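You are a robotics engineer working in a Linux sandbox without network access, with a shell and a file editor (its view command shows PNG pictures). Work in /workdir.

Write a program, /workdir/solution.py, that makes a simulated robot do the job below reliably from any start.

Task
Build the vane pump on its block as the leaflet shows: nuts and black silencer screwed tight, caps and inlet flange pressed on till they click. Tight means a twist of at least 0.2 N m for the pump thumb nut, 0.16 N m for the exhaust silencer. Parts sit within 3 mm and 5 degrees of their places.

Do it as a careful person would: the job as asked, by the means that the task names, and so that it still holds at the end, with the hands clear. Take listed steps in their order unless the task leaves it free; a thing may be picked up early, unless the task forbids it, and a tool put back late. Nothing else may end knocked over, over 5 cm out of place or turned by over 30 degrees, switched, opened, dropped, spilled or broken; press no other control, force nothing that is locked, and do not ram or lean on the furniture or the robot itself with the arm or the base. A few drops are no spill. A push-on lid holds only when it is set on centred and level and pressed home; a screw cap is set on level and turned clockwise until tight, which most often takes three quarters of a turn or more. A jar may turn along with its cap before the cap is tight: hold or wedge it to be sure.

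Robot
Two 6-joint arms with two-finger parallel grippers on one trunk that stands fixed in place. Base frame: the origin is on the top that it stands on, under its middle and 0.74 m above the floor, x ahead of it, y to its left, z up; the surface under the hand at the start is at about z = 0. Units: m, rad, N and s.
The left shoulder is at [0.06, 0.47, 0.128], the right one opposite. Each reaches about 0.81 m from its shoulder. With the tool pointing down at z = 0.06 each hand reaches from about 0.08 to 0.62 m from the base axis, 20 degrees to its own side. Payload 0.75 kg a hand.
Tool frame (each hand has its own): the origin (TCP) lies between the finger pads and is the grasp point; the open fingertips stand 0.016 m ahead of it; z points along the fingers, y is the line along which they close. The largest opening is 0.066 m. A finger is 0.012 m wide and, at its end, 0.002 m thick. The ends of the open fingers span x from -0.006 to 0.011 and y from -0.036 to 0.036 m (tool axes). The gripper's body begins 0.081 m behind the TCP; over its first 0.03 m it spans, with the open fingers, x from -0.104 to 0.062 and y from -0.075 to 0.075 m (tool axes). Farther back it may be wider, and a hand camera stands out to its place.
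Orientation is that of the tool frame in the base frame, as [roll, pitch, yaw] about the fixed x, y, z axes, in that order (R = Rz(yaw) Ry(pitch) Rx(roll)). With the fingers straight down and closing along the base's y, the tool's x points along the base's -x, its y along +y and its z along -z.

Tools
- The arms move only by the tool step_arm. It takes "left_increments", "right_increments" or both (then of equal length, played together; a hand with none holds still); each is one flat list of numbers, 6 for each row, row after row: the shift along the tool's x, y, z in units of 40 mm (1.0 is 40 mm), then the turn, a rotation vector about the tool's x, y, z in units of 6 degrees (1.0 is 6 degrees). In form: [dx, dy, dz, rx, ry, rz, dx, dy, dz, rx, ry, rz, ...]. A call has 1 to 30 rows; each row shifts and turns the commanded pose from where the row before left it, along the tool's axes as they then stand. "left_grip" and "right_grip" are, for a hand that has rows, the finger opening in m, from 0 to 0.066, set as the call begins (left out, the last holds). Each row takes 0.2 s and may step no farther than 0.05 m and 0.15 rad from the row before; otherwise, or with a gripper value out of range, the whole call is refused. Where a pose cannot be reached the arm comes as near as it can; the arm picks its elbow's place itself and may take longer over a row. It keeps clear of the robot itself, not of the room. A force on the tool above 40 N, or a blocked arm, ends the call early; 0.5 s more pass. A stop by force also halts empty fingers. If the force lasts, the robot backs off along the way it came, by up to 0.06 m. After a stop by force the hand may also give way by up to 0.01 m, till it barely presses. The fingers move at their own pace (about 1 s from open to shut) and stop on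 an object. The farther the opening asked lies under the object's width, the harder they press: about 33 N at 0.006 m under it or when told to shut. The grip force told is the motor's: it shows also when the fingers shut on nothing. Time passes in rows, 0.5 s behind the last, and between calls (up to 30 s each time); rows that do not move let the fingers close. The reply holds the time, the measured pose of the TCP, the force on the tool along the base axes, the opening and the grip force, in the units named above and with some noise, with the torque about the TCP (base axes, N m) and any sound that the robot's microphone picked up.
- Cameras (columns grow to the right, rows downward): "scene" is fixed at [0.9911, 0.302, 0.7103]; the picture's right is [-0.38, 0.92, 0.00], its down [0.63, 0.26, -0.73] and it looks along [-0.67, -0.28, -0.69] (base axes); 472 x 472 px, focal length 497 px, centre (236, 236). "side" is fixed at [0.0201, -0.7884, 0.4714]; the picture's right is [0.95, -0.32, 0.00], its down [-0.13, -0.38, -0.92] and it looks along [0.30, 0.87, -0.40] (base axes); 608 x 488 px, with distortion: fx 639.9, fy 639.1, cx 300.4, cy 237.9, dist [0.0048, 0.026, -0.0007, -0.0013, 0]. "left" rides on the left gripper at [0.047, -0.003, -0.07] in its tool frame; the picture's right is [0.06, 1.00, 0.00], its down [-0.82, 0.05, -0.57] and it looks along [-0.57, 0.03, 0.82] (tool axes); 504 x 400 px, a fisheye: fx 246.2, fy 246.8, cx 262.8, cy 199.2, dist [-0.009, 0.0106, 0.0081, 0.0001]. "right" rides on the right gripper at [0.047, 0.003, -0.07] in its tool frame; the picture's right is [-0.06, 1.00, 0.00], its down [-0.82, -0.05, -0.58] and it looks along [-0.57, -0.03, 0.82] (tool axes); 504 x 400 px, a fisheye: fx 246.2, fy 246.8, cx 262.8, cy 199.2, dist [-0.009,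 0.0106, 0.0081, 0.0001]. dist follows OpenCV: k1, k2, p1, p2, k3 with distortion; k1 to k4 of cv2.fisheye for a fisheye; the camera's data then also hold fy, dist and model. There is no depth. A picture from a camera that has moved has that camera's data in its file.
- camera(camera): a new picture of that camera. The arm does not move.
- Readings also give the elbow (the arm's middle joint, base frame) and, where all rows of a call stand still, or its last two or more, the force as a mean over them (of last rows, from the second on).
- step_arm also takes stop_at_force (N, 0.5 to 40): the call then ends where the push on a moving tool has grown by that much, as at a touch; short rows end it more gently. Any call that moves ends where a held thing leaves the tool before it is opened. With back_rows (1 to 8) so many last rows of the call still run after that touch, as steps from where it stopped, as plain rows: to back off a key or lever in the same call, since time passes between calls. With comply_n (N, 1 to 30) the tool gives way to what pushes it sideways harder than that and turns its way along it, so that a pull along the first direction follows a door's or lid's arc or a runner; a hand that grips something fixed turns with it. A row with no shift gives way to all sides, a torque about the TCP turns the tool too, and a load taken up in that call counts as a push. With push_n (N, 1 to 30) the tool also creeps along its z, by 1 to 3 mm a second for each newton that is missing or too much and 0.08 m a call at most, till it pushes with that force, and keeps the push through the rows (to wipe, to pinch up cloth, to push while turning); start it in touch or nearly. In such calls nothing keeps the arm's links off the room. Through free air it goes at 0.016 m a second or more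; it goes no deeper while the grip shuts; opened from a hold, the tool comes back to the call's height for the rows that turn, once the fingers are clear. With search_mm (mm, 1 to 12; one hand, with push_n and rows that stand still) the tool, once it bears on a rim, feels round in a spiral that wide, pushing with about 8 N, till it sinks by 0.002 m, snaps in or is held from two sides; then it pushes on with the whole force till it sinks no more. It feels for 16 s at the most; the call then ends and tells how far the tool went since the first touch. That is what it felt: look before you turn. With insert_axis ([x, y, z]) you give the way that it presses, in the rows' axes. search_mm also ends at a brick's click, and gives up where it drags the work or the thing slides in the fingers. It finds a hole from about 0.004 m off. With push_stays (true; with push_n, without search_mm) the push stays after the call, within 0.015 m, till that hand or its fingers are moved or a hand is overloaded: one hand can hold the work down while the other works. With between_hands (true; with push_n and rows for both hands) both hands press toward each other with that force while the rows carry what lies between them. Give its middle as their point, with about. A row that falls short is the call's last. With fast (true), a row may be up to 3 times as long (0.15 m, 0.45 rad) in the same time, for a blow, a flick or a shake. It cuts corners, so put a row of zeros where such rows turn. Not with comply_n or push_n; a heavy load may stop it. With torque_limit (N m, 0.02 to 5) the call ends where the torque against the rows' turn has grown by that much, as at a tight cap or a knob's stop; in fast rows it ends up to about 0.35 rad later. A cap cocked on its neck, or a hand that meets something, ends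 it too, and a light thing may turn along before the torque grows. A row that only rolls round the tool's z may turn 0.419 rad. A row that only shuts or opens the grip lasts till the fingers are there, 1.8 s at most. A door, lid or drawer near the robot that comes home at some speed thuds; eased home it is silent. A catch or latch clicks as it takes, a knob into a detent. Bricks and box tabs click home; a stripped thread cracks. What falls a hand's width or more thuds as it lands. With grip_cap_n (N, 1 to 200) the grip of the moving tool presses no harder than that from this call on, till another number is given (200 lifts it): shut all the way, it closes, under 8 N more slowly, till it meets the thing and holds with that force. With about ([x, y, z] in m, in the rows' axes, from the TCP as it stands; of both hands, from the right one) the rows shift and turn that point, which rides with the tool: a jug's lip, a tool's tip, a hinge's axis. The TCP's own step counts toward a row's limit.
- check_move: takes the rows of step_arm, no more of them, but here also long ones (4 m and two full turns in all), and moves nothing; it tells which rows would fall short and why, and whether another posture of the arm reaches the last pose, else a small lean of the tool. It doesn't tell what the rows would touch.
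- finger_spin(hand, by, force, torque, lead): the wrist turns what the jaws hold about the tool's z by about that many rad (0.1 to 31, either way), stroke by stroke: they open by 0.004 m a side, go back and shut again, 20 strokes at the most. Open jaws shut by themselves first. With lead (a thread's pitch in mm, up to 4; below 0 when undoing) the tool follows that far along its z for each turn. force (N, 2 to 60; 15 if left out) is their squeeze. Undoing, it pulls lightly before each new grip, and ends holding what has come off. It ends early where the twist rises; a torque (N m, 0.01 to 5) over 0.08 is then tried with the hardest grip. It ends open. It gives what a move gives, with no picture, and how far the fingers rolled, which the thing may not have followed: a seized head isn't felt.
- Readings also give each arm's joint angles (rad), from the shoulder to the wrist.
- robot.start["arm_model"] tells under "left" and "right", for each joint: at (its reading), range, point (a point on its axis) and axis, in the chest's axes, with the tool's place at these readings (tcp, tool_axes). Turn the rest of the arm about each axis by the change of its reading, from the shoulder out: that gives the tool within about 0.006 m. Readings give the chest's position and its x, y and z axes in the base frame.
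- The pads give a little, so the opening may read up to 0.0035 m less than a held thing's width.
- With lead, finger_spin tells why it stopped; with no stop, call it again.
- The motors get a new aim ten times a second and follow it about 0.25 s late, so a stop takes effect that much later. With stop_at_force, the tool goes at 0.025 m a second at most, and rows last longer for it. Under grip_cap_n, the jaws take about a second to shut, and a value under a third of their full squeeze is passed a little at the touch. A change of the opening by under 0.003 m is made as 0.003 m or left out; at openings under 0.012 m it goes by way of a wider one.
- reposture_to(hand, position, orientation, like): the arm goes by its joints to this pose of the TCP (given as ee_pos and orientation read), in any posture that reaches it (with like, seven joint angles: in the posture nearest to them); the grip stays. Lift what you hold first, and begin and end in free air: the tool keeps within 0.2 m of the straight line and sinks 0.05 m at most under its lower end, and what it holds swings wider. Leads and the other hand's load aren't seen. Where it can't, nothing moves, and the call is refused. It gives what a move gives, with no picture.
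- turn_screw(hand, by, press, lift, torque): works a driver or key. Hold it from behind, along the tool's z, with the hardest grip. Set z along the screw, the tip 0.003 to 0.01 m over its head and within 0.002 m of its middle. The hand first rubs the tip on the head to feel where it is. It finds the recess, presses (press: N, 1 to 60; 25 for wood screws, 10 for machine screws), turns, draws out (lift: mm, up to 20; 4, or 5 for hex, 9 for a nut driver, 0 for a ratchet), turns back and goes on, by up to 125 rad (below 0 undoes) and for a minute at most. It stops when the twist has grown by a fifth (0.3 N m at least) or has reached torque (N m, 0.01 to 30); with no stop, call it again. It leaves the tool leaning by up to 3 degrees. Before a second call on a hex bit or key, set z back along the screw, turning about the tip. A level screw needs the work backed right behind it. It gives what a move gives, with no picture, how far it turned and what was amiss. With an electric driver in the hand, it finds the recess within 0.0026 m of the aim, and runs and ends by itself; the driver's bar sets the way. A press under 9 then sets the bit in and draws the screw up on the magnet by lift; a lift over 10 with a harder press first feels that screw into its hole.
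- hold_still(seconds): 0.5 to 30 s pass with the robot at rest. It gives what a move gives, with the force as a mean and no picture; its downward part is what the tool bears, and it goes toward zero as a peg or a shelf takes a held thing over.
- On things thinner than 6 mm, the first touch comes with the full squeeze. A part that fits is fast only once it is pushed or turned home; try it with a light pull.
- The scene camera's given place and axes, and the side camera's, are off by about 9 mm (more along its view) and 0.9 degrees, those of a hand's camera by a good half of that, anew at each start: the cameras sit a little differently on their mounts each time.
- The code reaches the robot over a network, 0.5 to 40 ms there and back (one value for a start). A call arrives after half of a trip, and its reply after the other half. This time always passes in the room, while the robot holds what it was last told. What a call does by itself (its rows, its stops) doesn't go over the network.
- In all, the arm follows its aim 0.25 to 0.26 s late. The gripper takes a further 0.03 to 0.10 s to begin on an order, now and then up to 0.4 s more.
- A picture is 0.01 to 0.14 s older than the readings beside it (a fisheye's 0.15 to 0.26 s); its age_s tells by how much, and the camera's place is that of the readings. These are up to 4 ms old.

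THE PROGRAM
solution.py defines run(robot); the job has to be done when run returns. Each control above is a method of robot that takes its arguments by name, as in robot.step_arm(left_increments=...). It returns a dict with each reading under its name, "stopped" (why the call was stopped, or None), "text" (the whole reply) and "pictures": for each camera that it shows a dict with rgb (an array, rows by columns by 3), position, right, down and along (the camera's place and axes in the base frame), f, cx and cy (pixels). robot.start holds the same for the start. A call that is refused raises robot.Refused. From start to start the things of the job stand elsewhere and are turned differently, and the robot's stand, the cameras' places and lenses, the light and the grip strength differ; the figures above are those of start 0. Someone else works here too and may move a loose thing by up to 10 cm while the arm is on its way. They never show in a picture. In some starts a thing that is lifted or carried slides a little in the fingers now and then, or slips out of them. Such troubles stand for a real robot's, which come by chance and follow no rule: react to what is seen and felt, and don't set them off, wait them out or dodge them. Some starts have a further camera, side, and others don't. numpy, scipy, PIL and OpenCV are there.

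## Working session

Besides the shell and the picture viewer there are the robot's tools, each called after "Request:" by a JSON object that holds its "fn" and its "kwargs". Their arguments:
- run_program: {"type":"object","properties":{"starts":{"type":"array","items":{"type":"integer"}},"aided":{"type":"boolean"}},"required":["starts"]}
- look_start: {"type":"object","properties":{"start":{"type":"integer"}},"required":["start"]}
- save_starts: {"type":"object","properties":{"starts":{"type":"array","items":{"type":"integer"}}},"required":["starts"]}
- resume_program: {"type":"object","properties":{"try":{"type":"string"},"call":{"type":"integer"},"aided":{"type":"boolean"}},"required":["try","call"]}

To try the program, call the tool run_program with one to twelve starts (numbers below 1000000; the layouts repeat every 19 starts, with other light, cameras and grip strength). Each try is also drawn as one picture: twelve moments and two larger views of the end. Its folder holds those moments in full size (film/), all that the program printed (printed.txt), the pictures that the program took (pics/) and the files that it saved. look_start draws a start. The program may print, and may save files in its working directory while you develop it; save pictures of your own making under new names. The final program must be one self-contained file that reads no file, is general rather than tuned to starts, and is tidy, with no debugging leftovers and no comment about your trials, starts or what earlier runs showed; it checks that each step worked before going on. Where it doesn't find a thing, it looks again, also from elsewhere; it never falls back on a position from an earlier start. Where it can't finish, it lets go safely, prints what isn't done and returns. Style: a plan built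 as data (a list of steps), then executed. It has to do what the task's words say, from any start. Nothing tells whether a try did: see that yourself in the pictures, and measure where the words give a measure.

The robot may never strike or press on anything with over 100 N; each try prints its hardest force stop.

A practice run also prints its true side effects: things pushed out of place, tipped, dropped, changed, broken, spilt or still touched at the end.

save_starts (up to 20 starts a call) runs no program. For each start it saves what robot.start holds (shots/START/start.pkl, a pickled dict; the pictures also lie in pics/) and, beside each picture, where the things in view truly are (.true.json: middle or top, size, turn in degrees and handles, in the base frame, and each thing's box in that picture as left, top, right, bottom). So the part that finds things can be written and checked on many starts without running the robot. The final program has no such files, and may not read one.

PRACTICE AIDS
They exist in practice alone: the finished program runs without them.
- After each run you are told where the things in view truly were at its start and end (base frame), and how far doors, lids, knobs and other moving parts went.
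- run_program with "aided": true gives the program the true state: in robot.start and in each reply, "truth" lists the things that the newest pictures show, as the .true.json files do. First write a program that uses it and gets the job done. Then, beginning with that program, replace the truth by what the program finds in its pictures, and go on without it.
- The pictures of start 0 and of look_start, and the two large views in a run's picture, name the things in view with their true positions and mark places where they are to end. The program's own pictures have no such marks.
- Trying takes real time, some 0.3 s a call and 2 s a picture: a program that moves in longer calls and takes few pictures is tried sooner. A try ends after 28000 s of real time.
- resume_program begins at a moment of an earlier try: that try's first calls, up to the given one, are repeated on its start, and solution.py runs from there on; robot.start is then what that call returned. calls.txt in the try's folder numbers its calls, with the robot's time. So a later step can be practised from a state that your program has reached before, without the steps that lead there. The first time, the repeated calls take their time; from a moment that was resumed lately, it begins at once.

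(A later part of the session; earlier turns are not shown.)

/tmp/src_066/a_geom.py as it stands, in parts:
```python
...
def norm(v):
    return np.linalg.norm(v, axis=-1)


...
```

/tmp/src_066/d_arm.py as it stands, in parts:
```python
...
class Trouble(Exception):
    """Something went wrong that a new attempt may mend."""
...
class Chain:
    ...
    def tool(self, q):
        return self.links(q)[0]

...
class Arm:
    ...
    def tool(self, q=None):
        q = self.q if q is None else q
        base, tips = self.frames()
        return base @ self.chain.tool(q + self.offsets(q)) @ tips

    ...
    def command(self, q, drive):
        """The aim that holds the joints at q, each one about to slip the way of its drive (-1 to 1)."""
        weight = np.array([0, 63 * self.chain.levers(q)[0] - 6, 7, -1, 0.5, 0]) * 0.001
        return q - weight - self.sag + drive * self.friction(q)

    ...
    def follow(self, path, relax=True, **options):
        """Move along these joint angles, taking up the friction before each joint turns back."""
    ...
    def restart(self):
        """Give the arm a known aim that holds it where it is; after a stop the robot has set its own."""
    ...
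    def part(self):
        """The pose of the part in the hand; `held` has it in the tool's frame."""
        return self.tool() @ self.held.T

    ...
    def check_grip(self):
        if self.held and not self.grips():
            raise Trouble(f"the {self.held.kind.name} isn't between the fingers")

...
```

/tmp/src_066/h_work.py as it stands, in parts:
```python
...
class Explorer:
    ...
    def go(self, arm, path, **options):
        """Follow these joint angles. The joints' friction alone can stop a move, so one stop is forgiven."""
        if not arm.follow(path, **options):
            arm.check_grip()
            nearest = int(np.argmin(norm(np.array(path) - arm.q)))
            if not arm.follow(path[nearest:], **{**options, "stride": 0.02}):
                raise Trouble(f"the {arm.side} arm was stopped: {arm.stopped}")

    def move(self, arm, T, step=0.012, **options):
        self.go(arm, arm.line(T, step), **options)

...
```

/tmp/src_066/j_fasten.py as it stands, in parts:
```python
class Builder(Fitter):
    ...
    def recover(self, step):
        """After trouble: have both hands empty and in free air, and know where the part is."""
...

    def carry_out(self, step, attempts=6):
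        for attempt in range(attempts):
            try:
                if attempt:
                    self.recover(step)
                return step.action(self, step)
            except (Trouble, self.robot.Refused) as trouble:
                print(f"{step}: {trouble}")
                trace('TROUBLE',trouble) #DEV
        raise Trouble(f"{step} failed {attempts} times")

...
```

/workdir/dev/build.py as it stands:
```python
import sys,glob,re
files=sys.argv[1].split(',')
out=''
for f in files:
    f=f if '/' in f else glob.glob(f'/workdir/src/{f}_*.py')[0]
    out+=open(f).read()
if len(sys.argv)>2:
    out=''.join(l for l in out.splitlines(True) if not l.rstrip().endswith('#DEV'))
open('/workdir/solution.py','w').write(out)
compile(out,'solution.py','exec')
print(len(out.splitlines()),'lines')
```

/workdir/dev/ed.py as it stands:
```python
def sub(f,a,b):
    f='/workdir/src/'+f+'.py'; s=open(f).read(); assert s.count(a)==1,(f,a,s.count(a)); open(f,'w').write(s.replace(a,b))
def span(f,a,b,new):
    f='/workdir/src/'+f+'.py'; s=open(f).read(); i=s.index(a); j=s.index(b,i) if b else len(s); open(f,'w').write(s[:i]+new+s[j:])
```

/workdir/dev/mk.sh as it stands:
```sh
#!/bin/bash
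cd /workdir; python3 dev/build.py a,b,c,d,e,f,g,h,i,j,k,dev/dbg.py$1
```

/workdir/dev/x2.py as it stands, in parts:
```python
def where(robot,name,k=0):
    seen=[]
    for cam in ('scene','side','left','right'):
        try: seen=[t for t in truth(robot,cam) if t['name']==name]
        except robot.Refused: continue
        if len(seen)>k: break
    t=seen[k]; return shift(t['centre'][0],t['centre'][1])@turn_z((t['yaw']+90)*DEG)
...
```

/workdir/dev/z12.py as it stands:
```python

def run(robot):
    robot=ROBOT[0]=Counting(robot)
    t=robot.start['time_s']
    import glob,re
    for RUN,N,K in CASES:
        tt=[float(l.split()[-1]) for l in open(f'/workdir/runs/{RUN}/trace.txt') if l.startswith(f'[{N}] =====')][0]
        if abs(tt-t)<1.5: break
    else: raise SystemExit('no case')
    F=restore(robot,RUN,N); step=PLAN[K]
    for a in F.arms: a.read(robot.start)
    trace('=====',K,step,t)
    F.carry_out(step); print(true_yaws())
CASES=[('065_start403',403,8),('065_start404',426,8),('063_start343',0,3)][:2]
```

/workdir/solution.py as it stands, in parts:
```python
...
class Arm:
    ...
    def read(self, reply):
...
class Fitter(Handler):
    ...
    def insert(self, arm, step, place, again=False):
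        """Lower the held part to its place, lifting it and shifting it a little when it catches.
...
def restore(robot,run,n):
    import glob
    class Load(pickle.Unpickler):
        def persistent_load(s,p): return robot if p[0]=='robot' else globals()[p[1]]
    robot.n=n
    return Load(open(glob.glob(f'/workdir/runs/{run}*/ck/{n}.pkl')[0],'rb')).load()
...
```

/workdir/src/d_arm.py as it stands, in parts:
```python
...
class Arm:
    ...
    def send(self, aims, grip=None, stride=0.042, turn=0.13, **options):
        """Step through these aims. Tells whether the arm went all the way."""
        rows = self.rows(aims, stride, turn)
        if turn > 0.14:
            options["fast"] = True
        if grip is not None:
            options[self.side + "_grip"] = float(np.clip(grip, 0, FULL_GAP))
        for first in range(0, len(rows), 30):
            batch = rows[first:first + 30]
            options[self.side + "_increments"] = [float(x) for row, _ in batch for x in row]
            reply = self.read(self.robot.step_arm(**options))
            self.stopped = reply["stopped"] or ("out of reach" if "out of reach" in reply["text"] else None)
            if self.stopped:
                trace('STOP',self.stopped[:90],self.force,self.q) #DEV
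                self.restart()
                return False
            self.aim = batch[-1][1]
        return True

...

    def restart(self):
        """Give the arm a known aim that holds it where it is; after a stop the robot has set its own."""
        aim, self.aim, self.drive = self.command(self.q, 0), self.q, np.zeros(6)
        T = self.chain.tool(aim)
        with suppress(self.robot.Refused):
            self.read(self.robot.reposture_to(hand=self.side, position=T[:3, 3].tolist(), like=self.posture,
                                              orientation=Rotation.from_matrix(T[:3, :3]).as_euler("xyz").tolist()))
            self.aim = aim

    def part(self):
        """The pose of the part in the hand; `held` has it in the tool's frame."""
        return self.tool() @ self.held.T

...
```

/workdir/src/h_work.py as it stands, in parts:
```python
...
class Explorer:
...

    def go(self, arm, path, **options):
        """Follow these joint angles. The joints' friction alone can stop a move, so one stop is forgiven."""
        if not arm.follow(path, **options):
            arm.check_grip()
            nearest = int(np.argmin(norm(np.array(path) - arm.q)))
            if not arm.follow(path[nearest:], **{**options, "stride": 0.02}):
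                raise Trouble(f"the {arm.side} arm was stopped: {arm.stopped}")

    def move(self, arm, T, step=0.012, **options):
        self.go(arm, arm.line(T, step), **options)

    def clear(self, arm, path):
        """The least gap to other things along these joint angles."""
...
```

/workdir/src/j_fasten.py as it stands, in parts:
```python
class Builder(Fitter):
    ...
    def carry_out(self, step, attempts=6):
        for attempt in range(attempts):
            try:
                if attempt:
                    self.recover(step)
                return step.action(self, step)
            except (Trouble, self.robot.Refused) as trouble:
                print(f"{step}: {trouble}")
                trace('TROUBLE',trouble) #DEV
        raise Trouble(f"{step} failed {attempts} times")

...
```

```bash
cd /workdir; dev/mk.sh; cat > /tmp/s.py <<'EOF'
import sys,glob,os
sys.path.insert(0,'/workdir')
src=open('/workdir/solution.py').read(); g={'__name__':'solution'}
import types; m=types.ModuleType('solution'); sys.modules['solution']=m; exec(src,m.__dict__)
import pickle
for n in ('__main__','program','<string>'): pass
class R: pass
for run in sys.argv[1:]:
    print(run)
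    for n in sorted(int(os.path.basename(f)[:-4]) for f in glob.glob(f'/workdir/runs/{run}/ck/*.pkl')):
        F=m.restore(R(),run,n)
        print(n,[ (a.sag*1000).round(0) for a in F.arms])
EOF
python3 /tmp/s.py 065_start402 065_start403 065_start405
```

```text
2272 lines
065_start402
70 [array([ 1.,  1.,  2., -1., -2.,  2.]), array([ 1., -1.,  6., -0., -5.,  2.])]
110 [array([ 2.,  1.,  1., -1., -1.,  3.]), array([ 2.,  9.,  5.,  2., -4.,  0.])]
179 [array([ 1., -0., -5.,  1.,  3., -0.]), array([ 4.,  8.,  2.,  2., -1.,  2.])]
218 [array([ 1., -1., -5.,  2.,  4.,  1.]), array([ 4.,  8.,  2.,  2., -1.,  2.])]
273 [array([ 0., -3., -4.,  3.,  3., -2.]), array([ 4.,  8.,  2.,  2., -1.,  2.])]
312 [array([-0.,  2., -9.,  3.,  5., -1.]), array([ 4.,  8.,  2.,  2., -1.,  2.])]
355 [array([-1.,  2., -8.,  3.,  4., -1.]), array([  3.,  11., -14.,   4.,   8.,  -1.])]
393 [array([-1.,  2., -8.,  3.,  4., -1.]), array([  3.,  13., -15.,   6.,   8.,   1.])]
431 [array([-1.,  0., -9.,  3.,  6., -1.]), array([  5.,  10., -12.,   3.,   8.,   4.])]
505 [array([ -2.,   1., -10.,   3.,   1.,  -5.]), array([  5.,  10., -12.,   3.,   8.,   4.])]
552 [array([-2.,  4., -9.,  3.,  2., -4.]), array([  3.,  17., -30.,   3.,  18.,   3.])]
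736 [array([ -2.,  16., -42.,   5.,  26.,  -5.]), array([  4.,  14., -27.,   1.,  15.,   4.])]
968 [array([  3.,  19., -52.,   7.,  29.,  -5.]), array([  6.,   6., -11.,   0.,   8.,   4.])]
1198 [array([ 1., -1., -6., -0.,  0., -3.]), array([  6.,   6., -11.,   0.,   8.,   4.])]
1240 [array([ 1.,  0., -4., -0.,  0., -2.]), array([  4.,  14., -25.,   4.,  17.,   3.])]
1281 [array([ 1., -2.,  2., -1., -6., -0.]), array([  7.,  11., -22.,   3.,  14.,   6.])]
065_start403
64 [array([ 0.,  2.,  1.,  1., -1., -0.]), array([-2., -2., -2.,  1.,  1., -2.])]
105 [array([ 1.,  3., -5.,  2.,  0.,  1.]), array([-2., -2., -2.,  1.,  1., -2.])]
144 [array([ 1., -2.,  2.,  0., -1.,  0.]), array([-2., -2., -2.,  1.,  1., -2.])]
182 [array([-1., -2., -2., -0.,  1., -2.]), array([-2., -2., -2.,  1.,  1., -2.])]
245 [array([-0.,  2., -6.,  1.,  3., -3.]), array([-2., -2., -2.,  1.,  1., -2.])]
284 [array([ 2., -3.,  1.,  2.,  0., -1.]), array([-2., -2., -2.,  1.,  1., -2.])]
317 [array([ 1.,  1., -4.,  2.,  3., -5.]), array([-2., -2., -2.,  1.,  1., -2.])]
364 [array([ 1.,  4., -5.,  2.,  2., -3.]), array([-1., 11., -7., -5.,  6.,  1.])]
403 [array([ 1.,  0., -7.,  2.,  5., -7.]), array([-1.,  8., -7., -4.,  5., -1.])]
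484 [array([ 2., -0., -8.,  1.,  8., -3.]), array([-1.,  8., -7., -4.,  5., -1.])]
519 [array([  2.,   3., -11.,  -0.,   8.,  -4.]), array([ -1.,   7., -14.,  -3.,   8.,   2.])]
692 [array([ -1.,  13., -40.,   0.,  23.,  -9.]), array([  0.,   6., -11.,  -3.,   5.,   3.])]
855 [array([ -2.,  22., -54.,   2.,  29., -10.]), array([  0.,   6., -11.,  -3.,   5.,   3.])]
1001 [array([ -7.,  23., -60.,   4.,  40., -22.]), array([  0.,   6., -11.,  -3.,   5.,   3.])]
1062 [array([ -6.,  31., -80.,   2.,  46., -22.]), array([ 0.,  3., -8., -3.,  6.,  1.])]
1103 [array([-15.,  21., -64.,  -0.,  46., -21.]), array([ 0.,  3., -8., -3.,  6.,  1.])]
065_start405
70 [array([ 1., -1.,  3.,  1., -1.,  2.]), array([-1., -2.,  5.,  2., -1.,  1.])]
110 [array([ 1.,  1.,  0.,  1., -1.,  0.]), array([-1., -2.,  5.,  2., -1.,  1.])]
151 [array([ 1.,  1., -2.,  2.,  1., -1.]), array([-1., -2.,  5.,  2., -1.,  1.])]
190 [array([-0.,  3., -8.,  2.,  4., -2.]), array([-1., -2.,  5.,  2., -1.,  1.])]
252 [array([-1.,  1., -5.,  1.,  2.,  0.]), array([-1., -2.,  5.,  2., -1.,  1.])]
289 [array([-1., -0., -8.,  1.,  7., -1.]), array([-1., -2.,  5.,  2., -1.,  1.])]
325 [array([ 0.,  2., -7.,  1.,  6.,  0.]), array([-1., -0.,  1.,  2.,  3., -0.])]
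389 [array([-0.,  3., -9.,  1.,  7., -1.]), array([ 1.,  3., -1., -4.,  2.,  7.])]
422 [array([ 0.,  1., -7.,  1.,  5.,  1.]), array([ 1.,  3., -1., -4.,  2.,  7.])]
480 [array([ -1.,   4., -15.,   3.,  10.,  -5.]), array([ 1.,  3., -1., -4.,  2.,  7.])]
514 [array([ -2.,   6., -13.,   3.,   9.,  -6.]), array([ -0.,   8., -10.,  -1.,   5.,   2.])]
690 [array([ -2., -13.,   5.,   5.,   5.,  -2.]), array([  2.,   8., -15.,   0.,   9.,   5.])]
884 [array([ -1., -15.,   3.,   5.,   9.,  -7.]), array([ 2.,  3., -7.,  0.,  5.,  4.])]
1032 [array([  2., -23.,  14.,   1.,   5.,  -5.]), array([ 2.,  3., -7.,  0.,  5.,  4.])]
1073 [array([ -1., -20.,  11.,   1.,   8.,  -8.]), array([ 2.,  4., -5.,  1.,  2.,  2.])]
1114 [array([  1., -20.,   4.,   6.,  12.,  -9.]), array([ 3.,  1., -2.,  2.,  2.,  5.])]
```

```bash
cd /workdir; cat > /tmp/e.py <<'EOF'
exec(open('dev/ed.py').read())
span('d_arm','    def restart(self):','    def part(self):','''    def restart(self):
        """Give the arm a known aim that holds it where it is: the robot's own drifts, and is set anew at a stop."""
        aim = self.command(self.q, 0) + self.sag
        T = self.chain.tool(aim)
        with suppress(self.robot.Refused):
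            reply = self.robot.reposture_to(hand=self.side, position=T[:3, 3].tolist(), like=self.posture,
                                            orientation=Rotation.from_matrix(T[:3, :3]).as_euler("xyz").tolist())
            self.read(reply)
            self.aim, self.drive, self.sag = self.q if reply["stopped"] else aim, np.zeros(6), np.zeros(6)

''')
sub('d_arm','''                self.restart()
                return False''','''                self.aim = self.q
                self.restart()
                return False''')
span('h_work','    def go(self','    def move(self','''    def go(self, arm, path, **options):
        """Follow these joint angles. In a stretched arm the friction of shoulder and elbow together can read as
        a force that stops it, so after one stop these two move in turn, first the one that keeps the hand higher."""
        if not arm.follow(path, **options):
            arm.check_grip()
            for q in path[np.argmin(norm(np.array(path) - arm.q)):]:
                halves = [np.where(np.arange(6) == idle, arm.q, q) for idle in (1, 2)]
                stairs = [max(halves, key=lambda half: arm.tool(half)[2, 3]), q] if q[2] < 1 else [q]
                if not all(arm.follow([stair], **{**options, "stride": 0.02}) for stair in stairs):
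                    raise Trouble(f"the {arm.side} arm was stopped: {arm.stopped}")

''')
sub('j_fasten','''                    self.recover(step)
                return step.action''','''                    self.recover(step)
                for arm in self.arms:
                    arm.restart()
                return step.action''')
EOF
cat dev/ed.py; python3 /tmp/e.py; diff -r /tmp/src_066 src
```

```text
def sub(f,a,b):
    f='/workdir/src/'+f+'.py'; s=open(f).read(); assert s.count(a)==1,(f,a,s.count(a)); open(f,'w').write(s.replace(a,b))
def span(f,a,b,new):
    f='/workdir/src/'+f+'.py'; s=open(f).read(); i=s.index(a); j=s.index(b,i) if b else len(s); open(f,'w').write(s[:i]+new+s[j:])
diff -r /tmp/src_066/d_arm.py src/d_arm.py
160a161
>                 self.aim = self.q
214,215c215,216
<         """Give the arm a known aim that holds it where it is; after a stop the robot has set its own."""
<         aim, self.aim, self.drive = self.command(self.q, 0), self.q, np.zeros(6)
---
>         """Give the arm a known aim that holds it where it is: the robot's own drifts, and is set anew at a stop."""
>         aim = self.command(self.q, 0) + self.sag
218,220c219,222
<             self.read(self.robot.reposture_to(hand=self.side, position=T[:3, 3].tolist(), like=self.posture,
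<                                               orientation=Rotation.from_matrix(T[:3, :3]).as_euler("xyz").tolist()))
<             self.aim = aim
---
>             reply = self.robot.reposture_to(hand=self.side, position=T[:3, 3].tolist(), like=self.posture,
>                                             orientation=Rotation.from_matrix(T[:3, :3]).as_euler("xyz").tolist())
>             self.read(reply)
>             self.aim, self.drive, self.sag = self.q if reply["stopped"] else aim, np.zeros(6), np.zeros(6)
diff -r /tmp/src_066/h_work.py src/h_work.py
39c39,40
<         """Follow these joint angles. The joints' friction alone can stop a move, so one stop is forgiven."""
---
>         """Follow these joint angles. In a stretched arm the friction of shoulder and elbow together can read as
>         a force that stops it, so after one stop these two move in turn, first the one that keeps the hand higher."""
42,44c43,47
<             nearest = int(np.argmin(norm(np.array(path) - arm.q)))
<             if not arm.follow(path[nearest:], **{**options, "stride": 0.02}):
<                 raise Trouble(f"the {arm.side} arm was stopped: {arm.stopped}")
---
>             for q in path[np.argmin(norm(np.array(path) - arm.q)):]:
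>                 halves = [np.where(np.arange(6) == idle, arm.q, q) for idle in (1, 2)]
>                 stairs = [max(halves, key=lambda half: arm.tool(half)[2, 3]), q] if q[2] < 1 else [q]
>                 if not all(arm.follow([stair], **{**options, "stride": 0.02}) for stair in stairs):
>                     raise Trouble(f"the {arm.side} arm was stopped: {arm.stopped}")
diff -r /tmp/src_066/i_fit.py src/i_fit.py
347c347,348
<         It may land askew, so with the second one turn the rotor to and fro, and then to the middle."""
---
>         It may land askew, so with the second one turn the rotor to and fro, and then to the middle; and
>         ease that one off the slot's wall, which would twist it as the fingers open."""
369c370,371
<                     goal = np.clip(goal + (angle - now) * (place[0, 3] - PAD_X * MM), -0.003, 0.003)
---
>                     way = (angle - now) * (place[0, 3] - PAD_X * MM)
>                     goal = np.clip(goal + way, -0.003, 0.003)
371a374,377
>         pushed = aside()
>         for back in (0.0007, 0.0012, 0.0017):
>             if (pushed - aside()) * np.sign(way) < 0.0004:
>                 draw(pushed - np.sign(way) * back)
diff -r /tmp/src_066/j_fasten.py src/j_fasten.py
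144a145,146
>                 for arm in self.arms:
>                     arm.restart()
```

```bash
cd /workdir; sed -i "s/^CASES=.*/CASES=[('065_start325',113,1)]/" dev/z12.py; dev/mk.sh ,dev/z12.py
```

```text
2293 lines
```

Request:
{"fn": "resume_program", "kwargs": {"try": "065_start325", "call": 113, "aided": true}}

```text
start 325: the program ran to its end; ended at 508 s after 115 calls; force stops 7, the hardest at 40 N; side effects: none; picture: runs/070_start325/film.png
truly, at the start (base frame, m): tall rotor middle [0.199, 0.229, 0.015], turned 97.0 degrees; tall stator middle [0.48, 0.061, 0.015], turned 73.0 degrees; dividing plate middle [0.351, 0.36, 0.005], turned 127.0 degrees; short rotor middle [0.177, -0.001, 0.01], turned 116.0 degrees; short stator middle [0.247, -0.143, 0.01], turned 172.0 degrees; end plate middle [0.192, -0.268, 0.006], turned 17.0 degrees; brown vane middle [0.24, 0.104, 0.019], turned -90.0 degrees; brown vane middle [0.24, 0.068, 0.019], turned -90.0 degrees; black vane middle [0.24, 0.032, 0.014], turned -90.0 degrees; black vane middle [0.24, -0.004, 0.014], turned -90.0 degrees; pump thumb nut middle [0.395, -0.273, 0.009], turned 98.0 degrees; pump thumb nut middle [0.438, -0.366, 0.009], turned -109.0 degrees; shaft cap middle [0.342, -0.162, 0.009], turned 133.0 degrees; inlet flange middle [0.408, 0.254, 0.015], turned -82.0 degrees; ballast cap middle [0.53, 0.326, 0.009], turned -80.0 degrees; exhaust silencer middle [0.458, -0.103, 0.016], turned 122.0 degrees
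truly, at the end (base frame, m): tall rotor middle [0.39, 0.056, 0.049], turned -90.0 degrees; tall stator middle [0.39, 0.05, 0.049], turned -90.0 degrees; dividing plate middle [0.351, 0.36, 0.005], turned 127.0 degrees; short rotor middle [0.177, -0.001, 0.01], turned 116.0 degrees; short stator middle [0.247, -0.143, 0.01], turned 172.0 degrees; end plate middle [0.192, -0.268, 0.006], turned 17.0 degrees; brown vane middle [0.24, 0.104, 0.019], turned -90.0 degrees; brown vane middle [0.24, 0.068, 0.019], turned -90.0 degrees; black vane middle [0.24, 0.032, 0.014], turned -90.0 degrees; black vane middle [0.24, -0.004, 0.014], turned -90.0 degrees; pump thumb nut middle [0.395, -0.273, 0.009], turned 98.0 degrees; pump thumb nut middle [0.438, -0.366, 0.009], turned -109.0 degrees; shaft cap middle [0.342, -0.162, 0.009], turned 133.0 degrees; inlet flange middle [0.408, 0.254, 0.015], turned -82.0 degrees; ballast cap middle [0.53, 0.326, 0.009], turned -80.0 degrees; exhaust silencer middle [0.458, -0.103, 0.016], turned 122.0 degrees
stack the tall stator: the right arm was stopped: stopped in row 5 (right hand): the force on the tool passed its limit at 40 N (the readings are from after the stop); the commanded pose is now the measured one
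stack the tall stator: the right arm was stopped: stopped in row 6 (right hand): the force on the tool passed its limit at 40 N (the readings are from after the stop); the commanded pose is now the measured one
stack the tall stator: the right arm was stopped: stopped in row 5 (right hand): the force on the tool passed its limit at 40 N (the readings are from after the stop); the commanded pose is now the measured one
[('tall ro', -90.0, 0)]
```

```bash
cd /workdir; grep -v REPLY runs/070*/trace.txt | sed -E 's/  +/ /g' | cut -c1-190 | head -50
```

```text
[113] ===== 1 stack the tall stator 283.1
[115] route tall stator ['left 15/15 (0.2,0.1) [0.22 0.22]', 'left 4/4 (0.0,0.2) [0.39 0.05]']
[121] refit tall stator 0.65 1.0 [ 0.71 -0.17 -0.27 -0.19 -0.04 0.25] 1
[123] refit tall stator 0.13 1.0 [ 4.73 -0.31 -0.72 -0.1 0.14 0.51] 2
[128] seek tall stator 2 0.88 [508.01 18.36 14. ] [3, 4]
[135] confirm tall stator 3 0.83 271 [508.15 18.82 14.37] [0. 0. 1.] [5, 6, 7]
[135] MOVED
[135] route tall stator ['right 30/30 (0.5,0.4) [0.12 0.1 ]', 'left 4/4 (0.0,0.2) [0.39 0.05]']
[139] refit tall stator 0.81 0.68 [ 1.12 -0.34 -0.87 0.02 -0.13 0.35] 8
[141] refit tall stator 0.76 0.92 [-0.25 -1.05 0.56 -0.21 -0.08 0.05] 9
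[145] settle 3 [-0.23 0.37 -1.15]
[148] held 55.7 66.5 0.69 0.99 [ 0.35 0.32 0.44 0.19 -0.17 0.32] 10
[149] STOP stopped in row 4 (right hand): the force on the tool passed its limit at 40 N (the reading [-11. -10.8 -4.1] [ 0.73 0.94 0.77 0.36 1.07 -0.69]
[151] STOP stopped in row 5 (right hand): the force on the tool passed its limit at 40 N (the reading [8.6 8.3 0. ] [ 0.73 0.94 0.78 0.35 1.06 -0.68]
[152] TROUBLE the right arm was stopped: stopped in row 5 (right hand): the force on the tool passed its limit at 40 N (the readings are from after the stop); the commanded pose is now the m
[153] STOP stopped in row 6 (right hand): the force on the tool passed its limit at 40 N (the reading [-2.5 -1.7 -2.3] [ 0.73 0.93 0.75 0.33 1.13 -0.66]
[157] STOP stopped in row 6 (right hand): the force on the tool passed its limit at 40 N (the reading [-22.1 -17.9 -5.7] [ 0.73 0.92 0.72 0.34 1.14 -0.66]
[158] TROUBLE the right arm was stopped: stopped in row 6 (right hand): the force on the tool passed its limit at 40 N (the readings are from after the stop); the commanded pose is now the m
[159] STOP stopped in row 4 (right hand): the force on the tool passed its limit at 40 N (the reading [-2.5 -2.2 -1.8] [ 0.73 0.91 0.75 0.34 1.13 -0.66]
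[161] STOP stopped in row 5 (right hand): the force on the tool passed its limit at 40 N (the reading [10. 9.9 0.9] [ 0.73 0.91 0.76 0.34 1.12 -0.67]
[162] TROUBLE the right arm was stopped: stopped in row 5 (right hand): the force on the tool passed its limit at 40 N (the readings are from after the stop); the commanded pose is now the m
[163] STOP stopped in row 4 (right hand): the force on the tool passed its limit at 40 N (the reading [8.7 8.4 0.5] [ 0.73 0.9 0.79 0.34 1.11 -0.68]
[177] held 55.7 66.8 0.69 0.99 [ 0.03 -0.02 -0.01 -0.19 -0.09 -0.3 ] 11
[186] route tall stator ['left 4/4 (0.0,0.2) [0.39 0.05]']
[192] refit tall stator 0.72 1.0 [-0.56 0.81 0.16 0.33 -0.03 -0.44] 12
[194] refit tall stator 0.75 1.0 [-0.05 0.2 0.17 -0.13 -0.06 0.43] 13
[197] settle 2 [ 0.62 -0.06 0.28]
[200] held 55.7 58.3 0.72 1.0 [ 0.06 0.44 0.22 -0.05 -0.05 -0.03] 14
[203] held 55.7 68.6 0.85 1.0 [-0.12 0.08 0.24 -0.13 -0.12 0.24] 15
[203] block 0.85 50 [ 0.58 1.25 -0.06 0.22 0.02 0.03] 16
[204] settle 0 [-0.09 0.25 -1.37]
[205] held 55.7 68.4 0.84 1.0 [-0.01 0.01 0.03 -0.02 -0.04 0.01] 17
[205] block 0.79 58 [ 0.2 0.05 -0.24 0.02 0.04 0. ] 18
[207] settle 2 [ 0.29 -0.15 -0.7 ]
[208] lower 119 [0.2 0.12 0.08] [ 17.4 -19.8 1.2]
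[209] lower 116 [ 0.63 1.7 -1.55] [ 17.3 -18.6 0.4]
[210] lower 113 [-0.84 0.24 -1.02] [ 14.5 -15.8 -0.1]
[211] lower 110 [-0.74 -0.14 0.38] [ 17.2 -19.2 1.8]
[212] lower 107 [ 0.3 0.74 -0.75] [ 14.8 -16.1 1.6]
[213] lower 99 [-0.56 0.32 0.54] [ 7. -6.2 2.4]
[214] lower 91 [-0.58 -0.04 -2.62] [ 1.8 -3.5 4.7]
[215] lower 83 [-0.44 0.29 -3.02] [ 2.4 -2.9 3.2]
[216] lower 75 [-0.21 0.46 -1.79] [ 2.8 -3.2 2.5]
[217] lower 67 [ 0.07 0.69 -2.41] [ 2.9 -2. 2.8]
[218] lower 59 [-0.13 0.15 -3.02] [ 0.9 -1.1 2.6]
[219] lower 51 [-0.06 -0.26 0.78] [ 3.8 -2.4 2.1]
[220] lower 43 [-0.68 0.61 -5.05] [ 6.4 -5.5 1.7]
[221] lower 35 [-0.38 0.63 -1.14] [ 5.2 -5.5 7.7]
[222] lower 29 [ 0.21 -0.35 5.09] [ 8.5 -8.7 16. ]
[223] held 55.7 47.7 0.78 0.75 [-0.01 0.05 -0.08 0.19 -0.42 -0.07] 19
```

```bash
cd /workdir; cat > /tmp/e.py <<'EOF'
exec(open('dev/ed.py').read())
span('h_work','    def go(self','    def move(self','''    def go(self, arm, path, **options):
        """Follow these joint angles. The friction in a stretched arm alone can stop a brisk move,
        so after one stop the arm goes on slowly."""
        if not arm.follow(path, **options):
            arm.check_grip()
            nearest = int(np.argmin(norm(np.array(path) - arm.q)))
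            if not arm.follow(path[nearest:], **{**options, "stride": 0.004}):
                raise Trouble(f"the {arm.side} arm was stopped: {arm.stopped}")

''')
EOF
python3 /tmp/e.py; dev/mk.sh ,dev/z12.py
```

```text
2291 lines
```

Request:
{"fn": "resume_program", "kwargs": {"try": "065_start325", "call": 113, "aided": true}}

```text
start 325: the program ran to its end; ended at 493 s after 98 calls; force stops 3, the hardest at 40 N; side effects: none; picture: runs/071_start325/film.png
truly, at the start (base frame, m): tall rotor middle [0.199, 0.229, 0.015], turned 97.0 degrees; tall stator middle [0.48, 0.061, 0.015], turned 73.0 degrees; dividing plate middle [0.351, 0.36, 0.005], turned 127.0 degrees; short rotor middle [0.177, -0.001, 0.01], turned 116.0 degrees; short stator middle [0.247, -0.143, 0.01], turned 172.0 degrees; end plate middle [0.192, -0.268, 0.006], turned 17.0 degrees; brown vane middle [0.24, 0.104, 0.019], turned -90.0 degrees; brown vane middle [0.24, 0.068, 0.019], turned -90.0 degrees; black vane middle [0.24, 0.032, 0.014], turned -90.0 degrees; black vane middle [0.24, -0.004, 0.014], turned -90.0 degrees; pump thumb nut middle [0.395, -0.273, 0.009], turned 98.0 degrees; pump thumb nut middle [0.438, -0.366, 0.009], turned -109.0 degrees; shaft cap middle [0.342, -0.162, 0.009], turned 133.0 degrees; inlet flange middle [0.408, 0.254, 0.015], turned -82.0 degrees; ballast cap middle [0.53, 0.326, 0.009], turned -80.0 degrees; exhaust silencer middle [0.458, -0.103, 0.016], turned 122.0 degrees
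truly, at the end (base frame, m): tall rotor middle [0.39, 0.056, 0.049], turned -90.0 degrees; tall stator middle [0.39, 0.049, 0.049], turned -90.0 degrees; dividing plate middle [0.351, 0.36, 0.005], turned 127.0 degrees; short rotor middle [0.177, -0.001, 0.01], turned 116.0 degrees; short stator middle [0.247, -0.143, 0.01], turned 172.0 degrees; end plate middle [0.192, -0.268, 0.006], turned 17.0 degrees; brown vane middle [0.24, 0.104, 0.019], turned -90.0 degrees; brown vane middle [0.24, 0.068, 0.019], turned -90.0 degrees; black vane middle [0.24, 0.032, 0.014], turned -90.0 degrees; black vane middle [0.24, -0.004, 0.014], turned -90.0 degrees; pump thumb nut middle [0.395, -0.273, 0.009], turned 98.0 degrees; pump thumb nut middle [0.438, -0.366, 0.009], turned -109.0 degrees; shaft cap middle [0.342, -0.162, 0.009], turned 133.0 degrees; inlet flange middle [0.408, 0.254, 0.015], turned -82.0 degrees; ballast cap middle [0.53, 0.326, 0.009], turned -80.0 degrees; exhaust silencer middle [0.458, -0.103, 0.016], turned 122.0 degrees
stack the tall stator: the right arm was stopped: stopped in row 12 (right hand): the force on the tool passed its limit at 40 N (the readings are from after the stop); the commanded pose is now the measured one
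[('tall ro', -90.0, 0)]
```

```bash
cd /workdir; grep -v REPLY runs/071*/trace.txt | sed -E 's/  +/ /g' | cut -c1-190 | sed -n 8,26p
```

```text
[135] route tall stator ['right 30/30 (0.5,0.4) [0.12 0.1 ]', 'left 4/4 (0.0,0.2) [0.39 0.05]']
[139] refit tall stator 0.82 0.69 [ 1.27 -0.39 -0.42 0.12 -0.12 0.38] 8
[141] refit tall stator 0.77 0.92 [-0.15 -0.13 -0.28 -0.19 -0.29 -0.06] 9
[145] settle 3 [-0.28 -0.36 0.03]
[148] held 55.7 69.7 0.72 1.0 [ 0.45 0.16 0.33 0.18 0.42 -0.03] 10
[149] STOP stopped in row 4 (right hand): the force on the tool passed its limit at 40 N (the reading [-0.9 -1.9 -2.1] [ 0.73 0.94 0.78 0.36 1.06 -0.68]
[151] STOP stopped in row 12 (right hand): the force on the tool passed its limit at 40 N (the readin [8. 8.6 0.4] [ 0.73 0.94 0.77 0.35 1.06 -0.68]
[152] TROUBLE the right arm was stopped: stopped in row 12 (right hand): the force on the tool passed its limit at 40 N (the readings are from after the stop); the commanded pose is now the 
[153] STOP stopped in row 6 (right hand): the force on the tool passed its limit at 40 N (the reading [10.4 9.8 0.5] [ 0.73 0.93 0.74 0.34 1.12 -0.66]
[159] held 55.7 66.0 0.68 1.0 [-0.03 -0.01 0.07 -0.16 0. -0.09] 11
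[168] route tall stator ['left 4/4 (0.0,0.2) [0.39 0.05]']
[175] refit tall stator 0.72 1.0 [ 0.86 0.27 0.26 0.34 -0.08 -0.3 ] 12
[177] refit tall stator 0.72 1.0 [-0.61 0.31 -0.55 0.68 0. -0.38] 13
[179] settle 1 [ 0.16 -0.07 -0.44]
[182] held 55.7 63.1 0.78 1.0 [-0.04 0.15 1.88 -0.02 -0.6 -0.2 ] 14
[185] held 55.7 67.8 0.84 1.0 [-0.08 0.14 0.17 -0.2 -0.15 0.23] 15
[185] block 0.85 52 [ 0.83 0.4 0.34 0.03 -0.03 -0.02] 16
[188] settle 2 [-1.05 0.42 -1.88]
[189] held 55.7 65.6 0.81 1.0 [-0. 0. 0. 0.05 -0.03 -0.01] 17
```

```bash
cd /workdir; sed -i 's/def carry_out(self, step, attempts=6)/def carry_out(self, step, attempts=8)/' src/j_fasten.py; dev/mk.sh
```

```text
2277 lines
```

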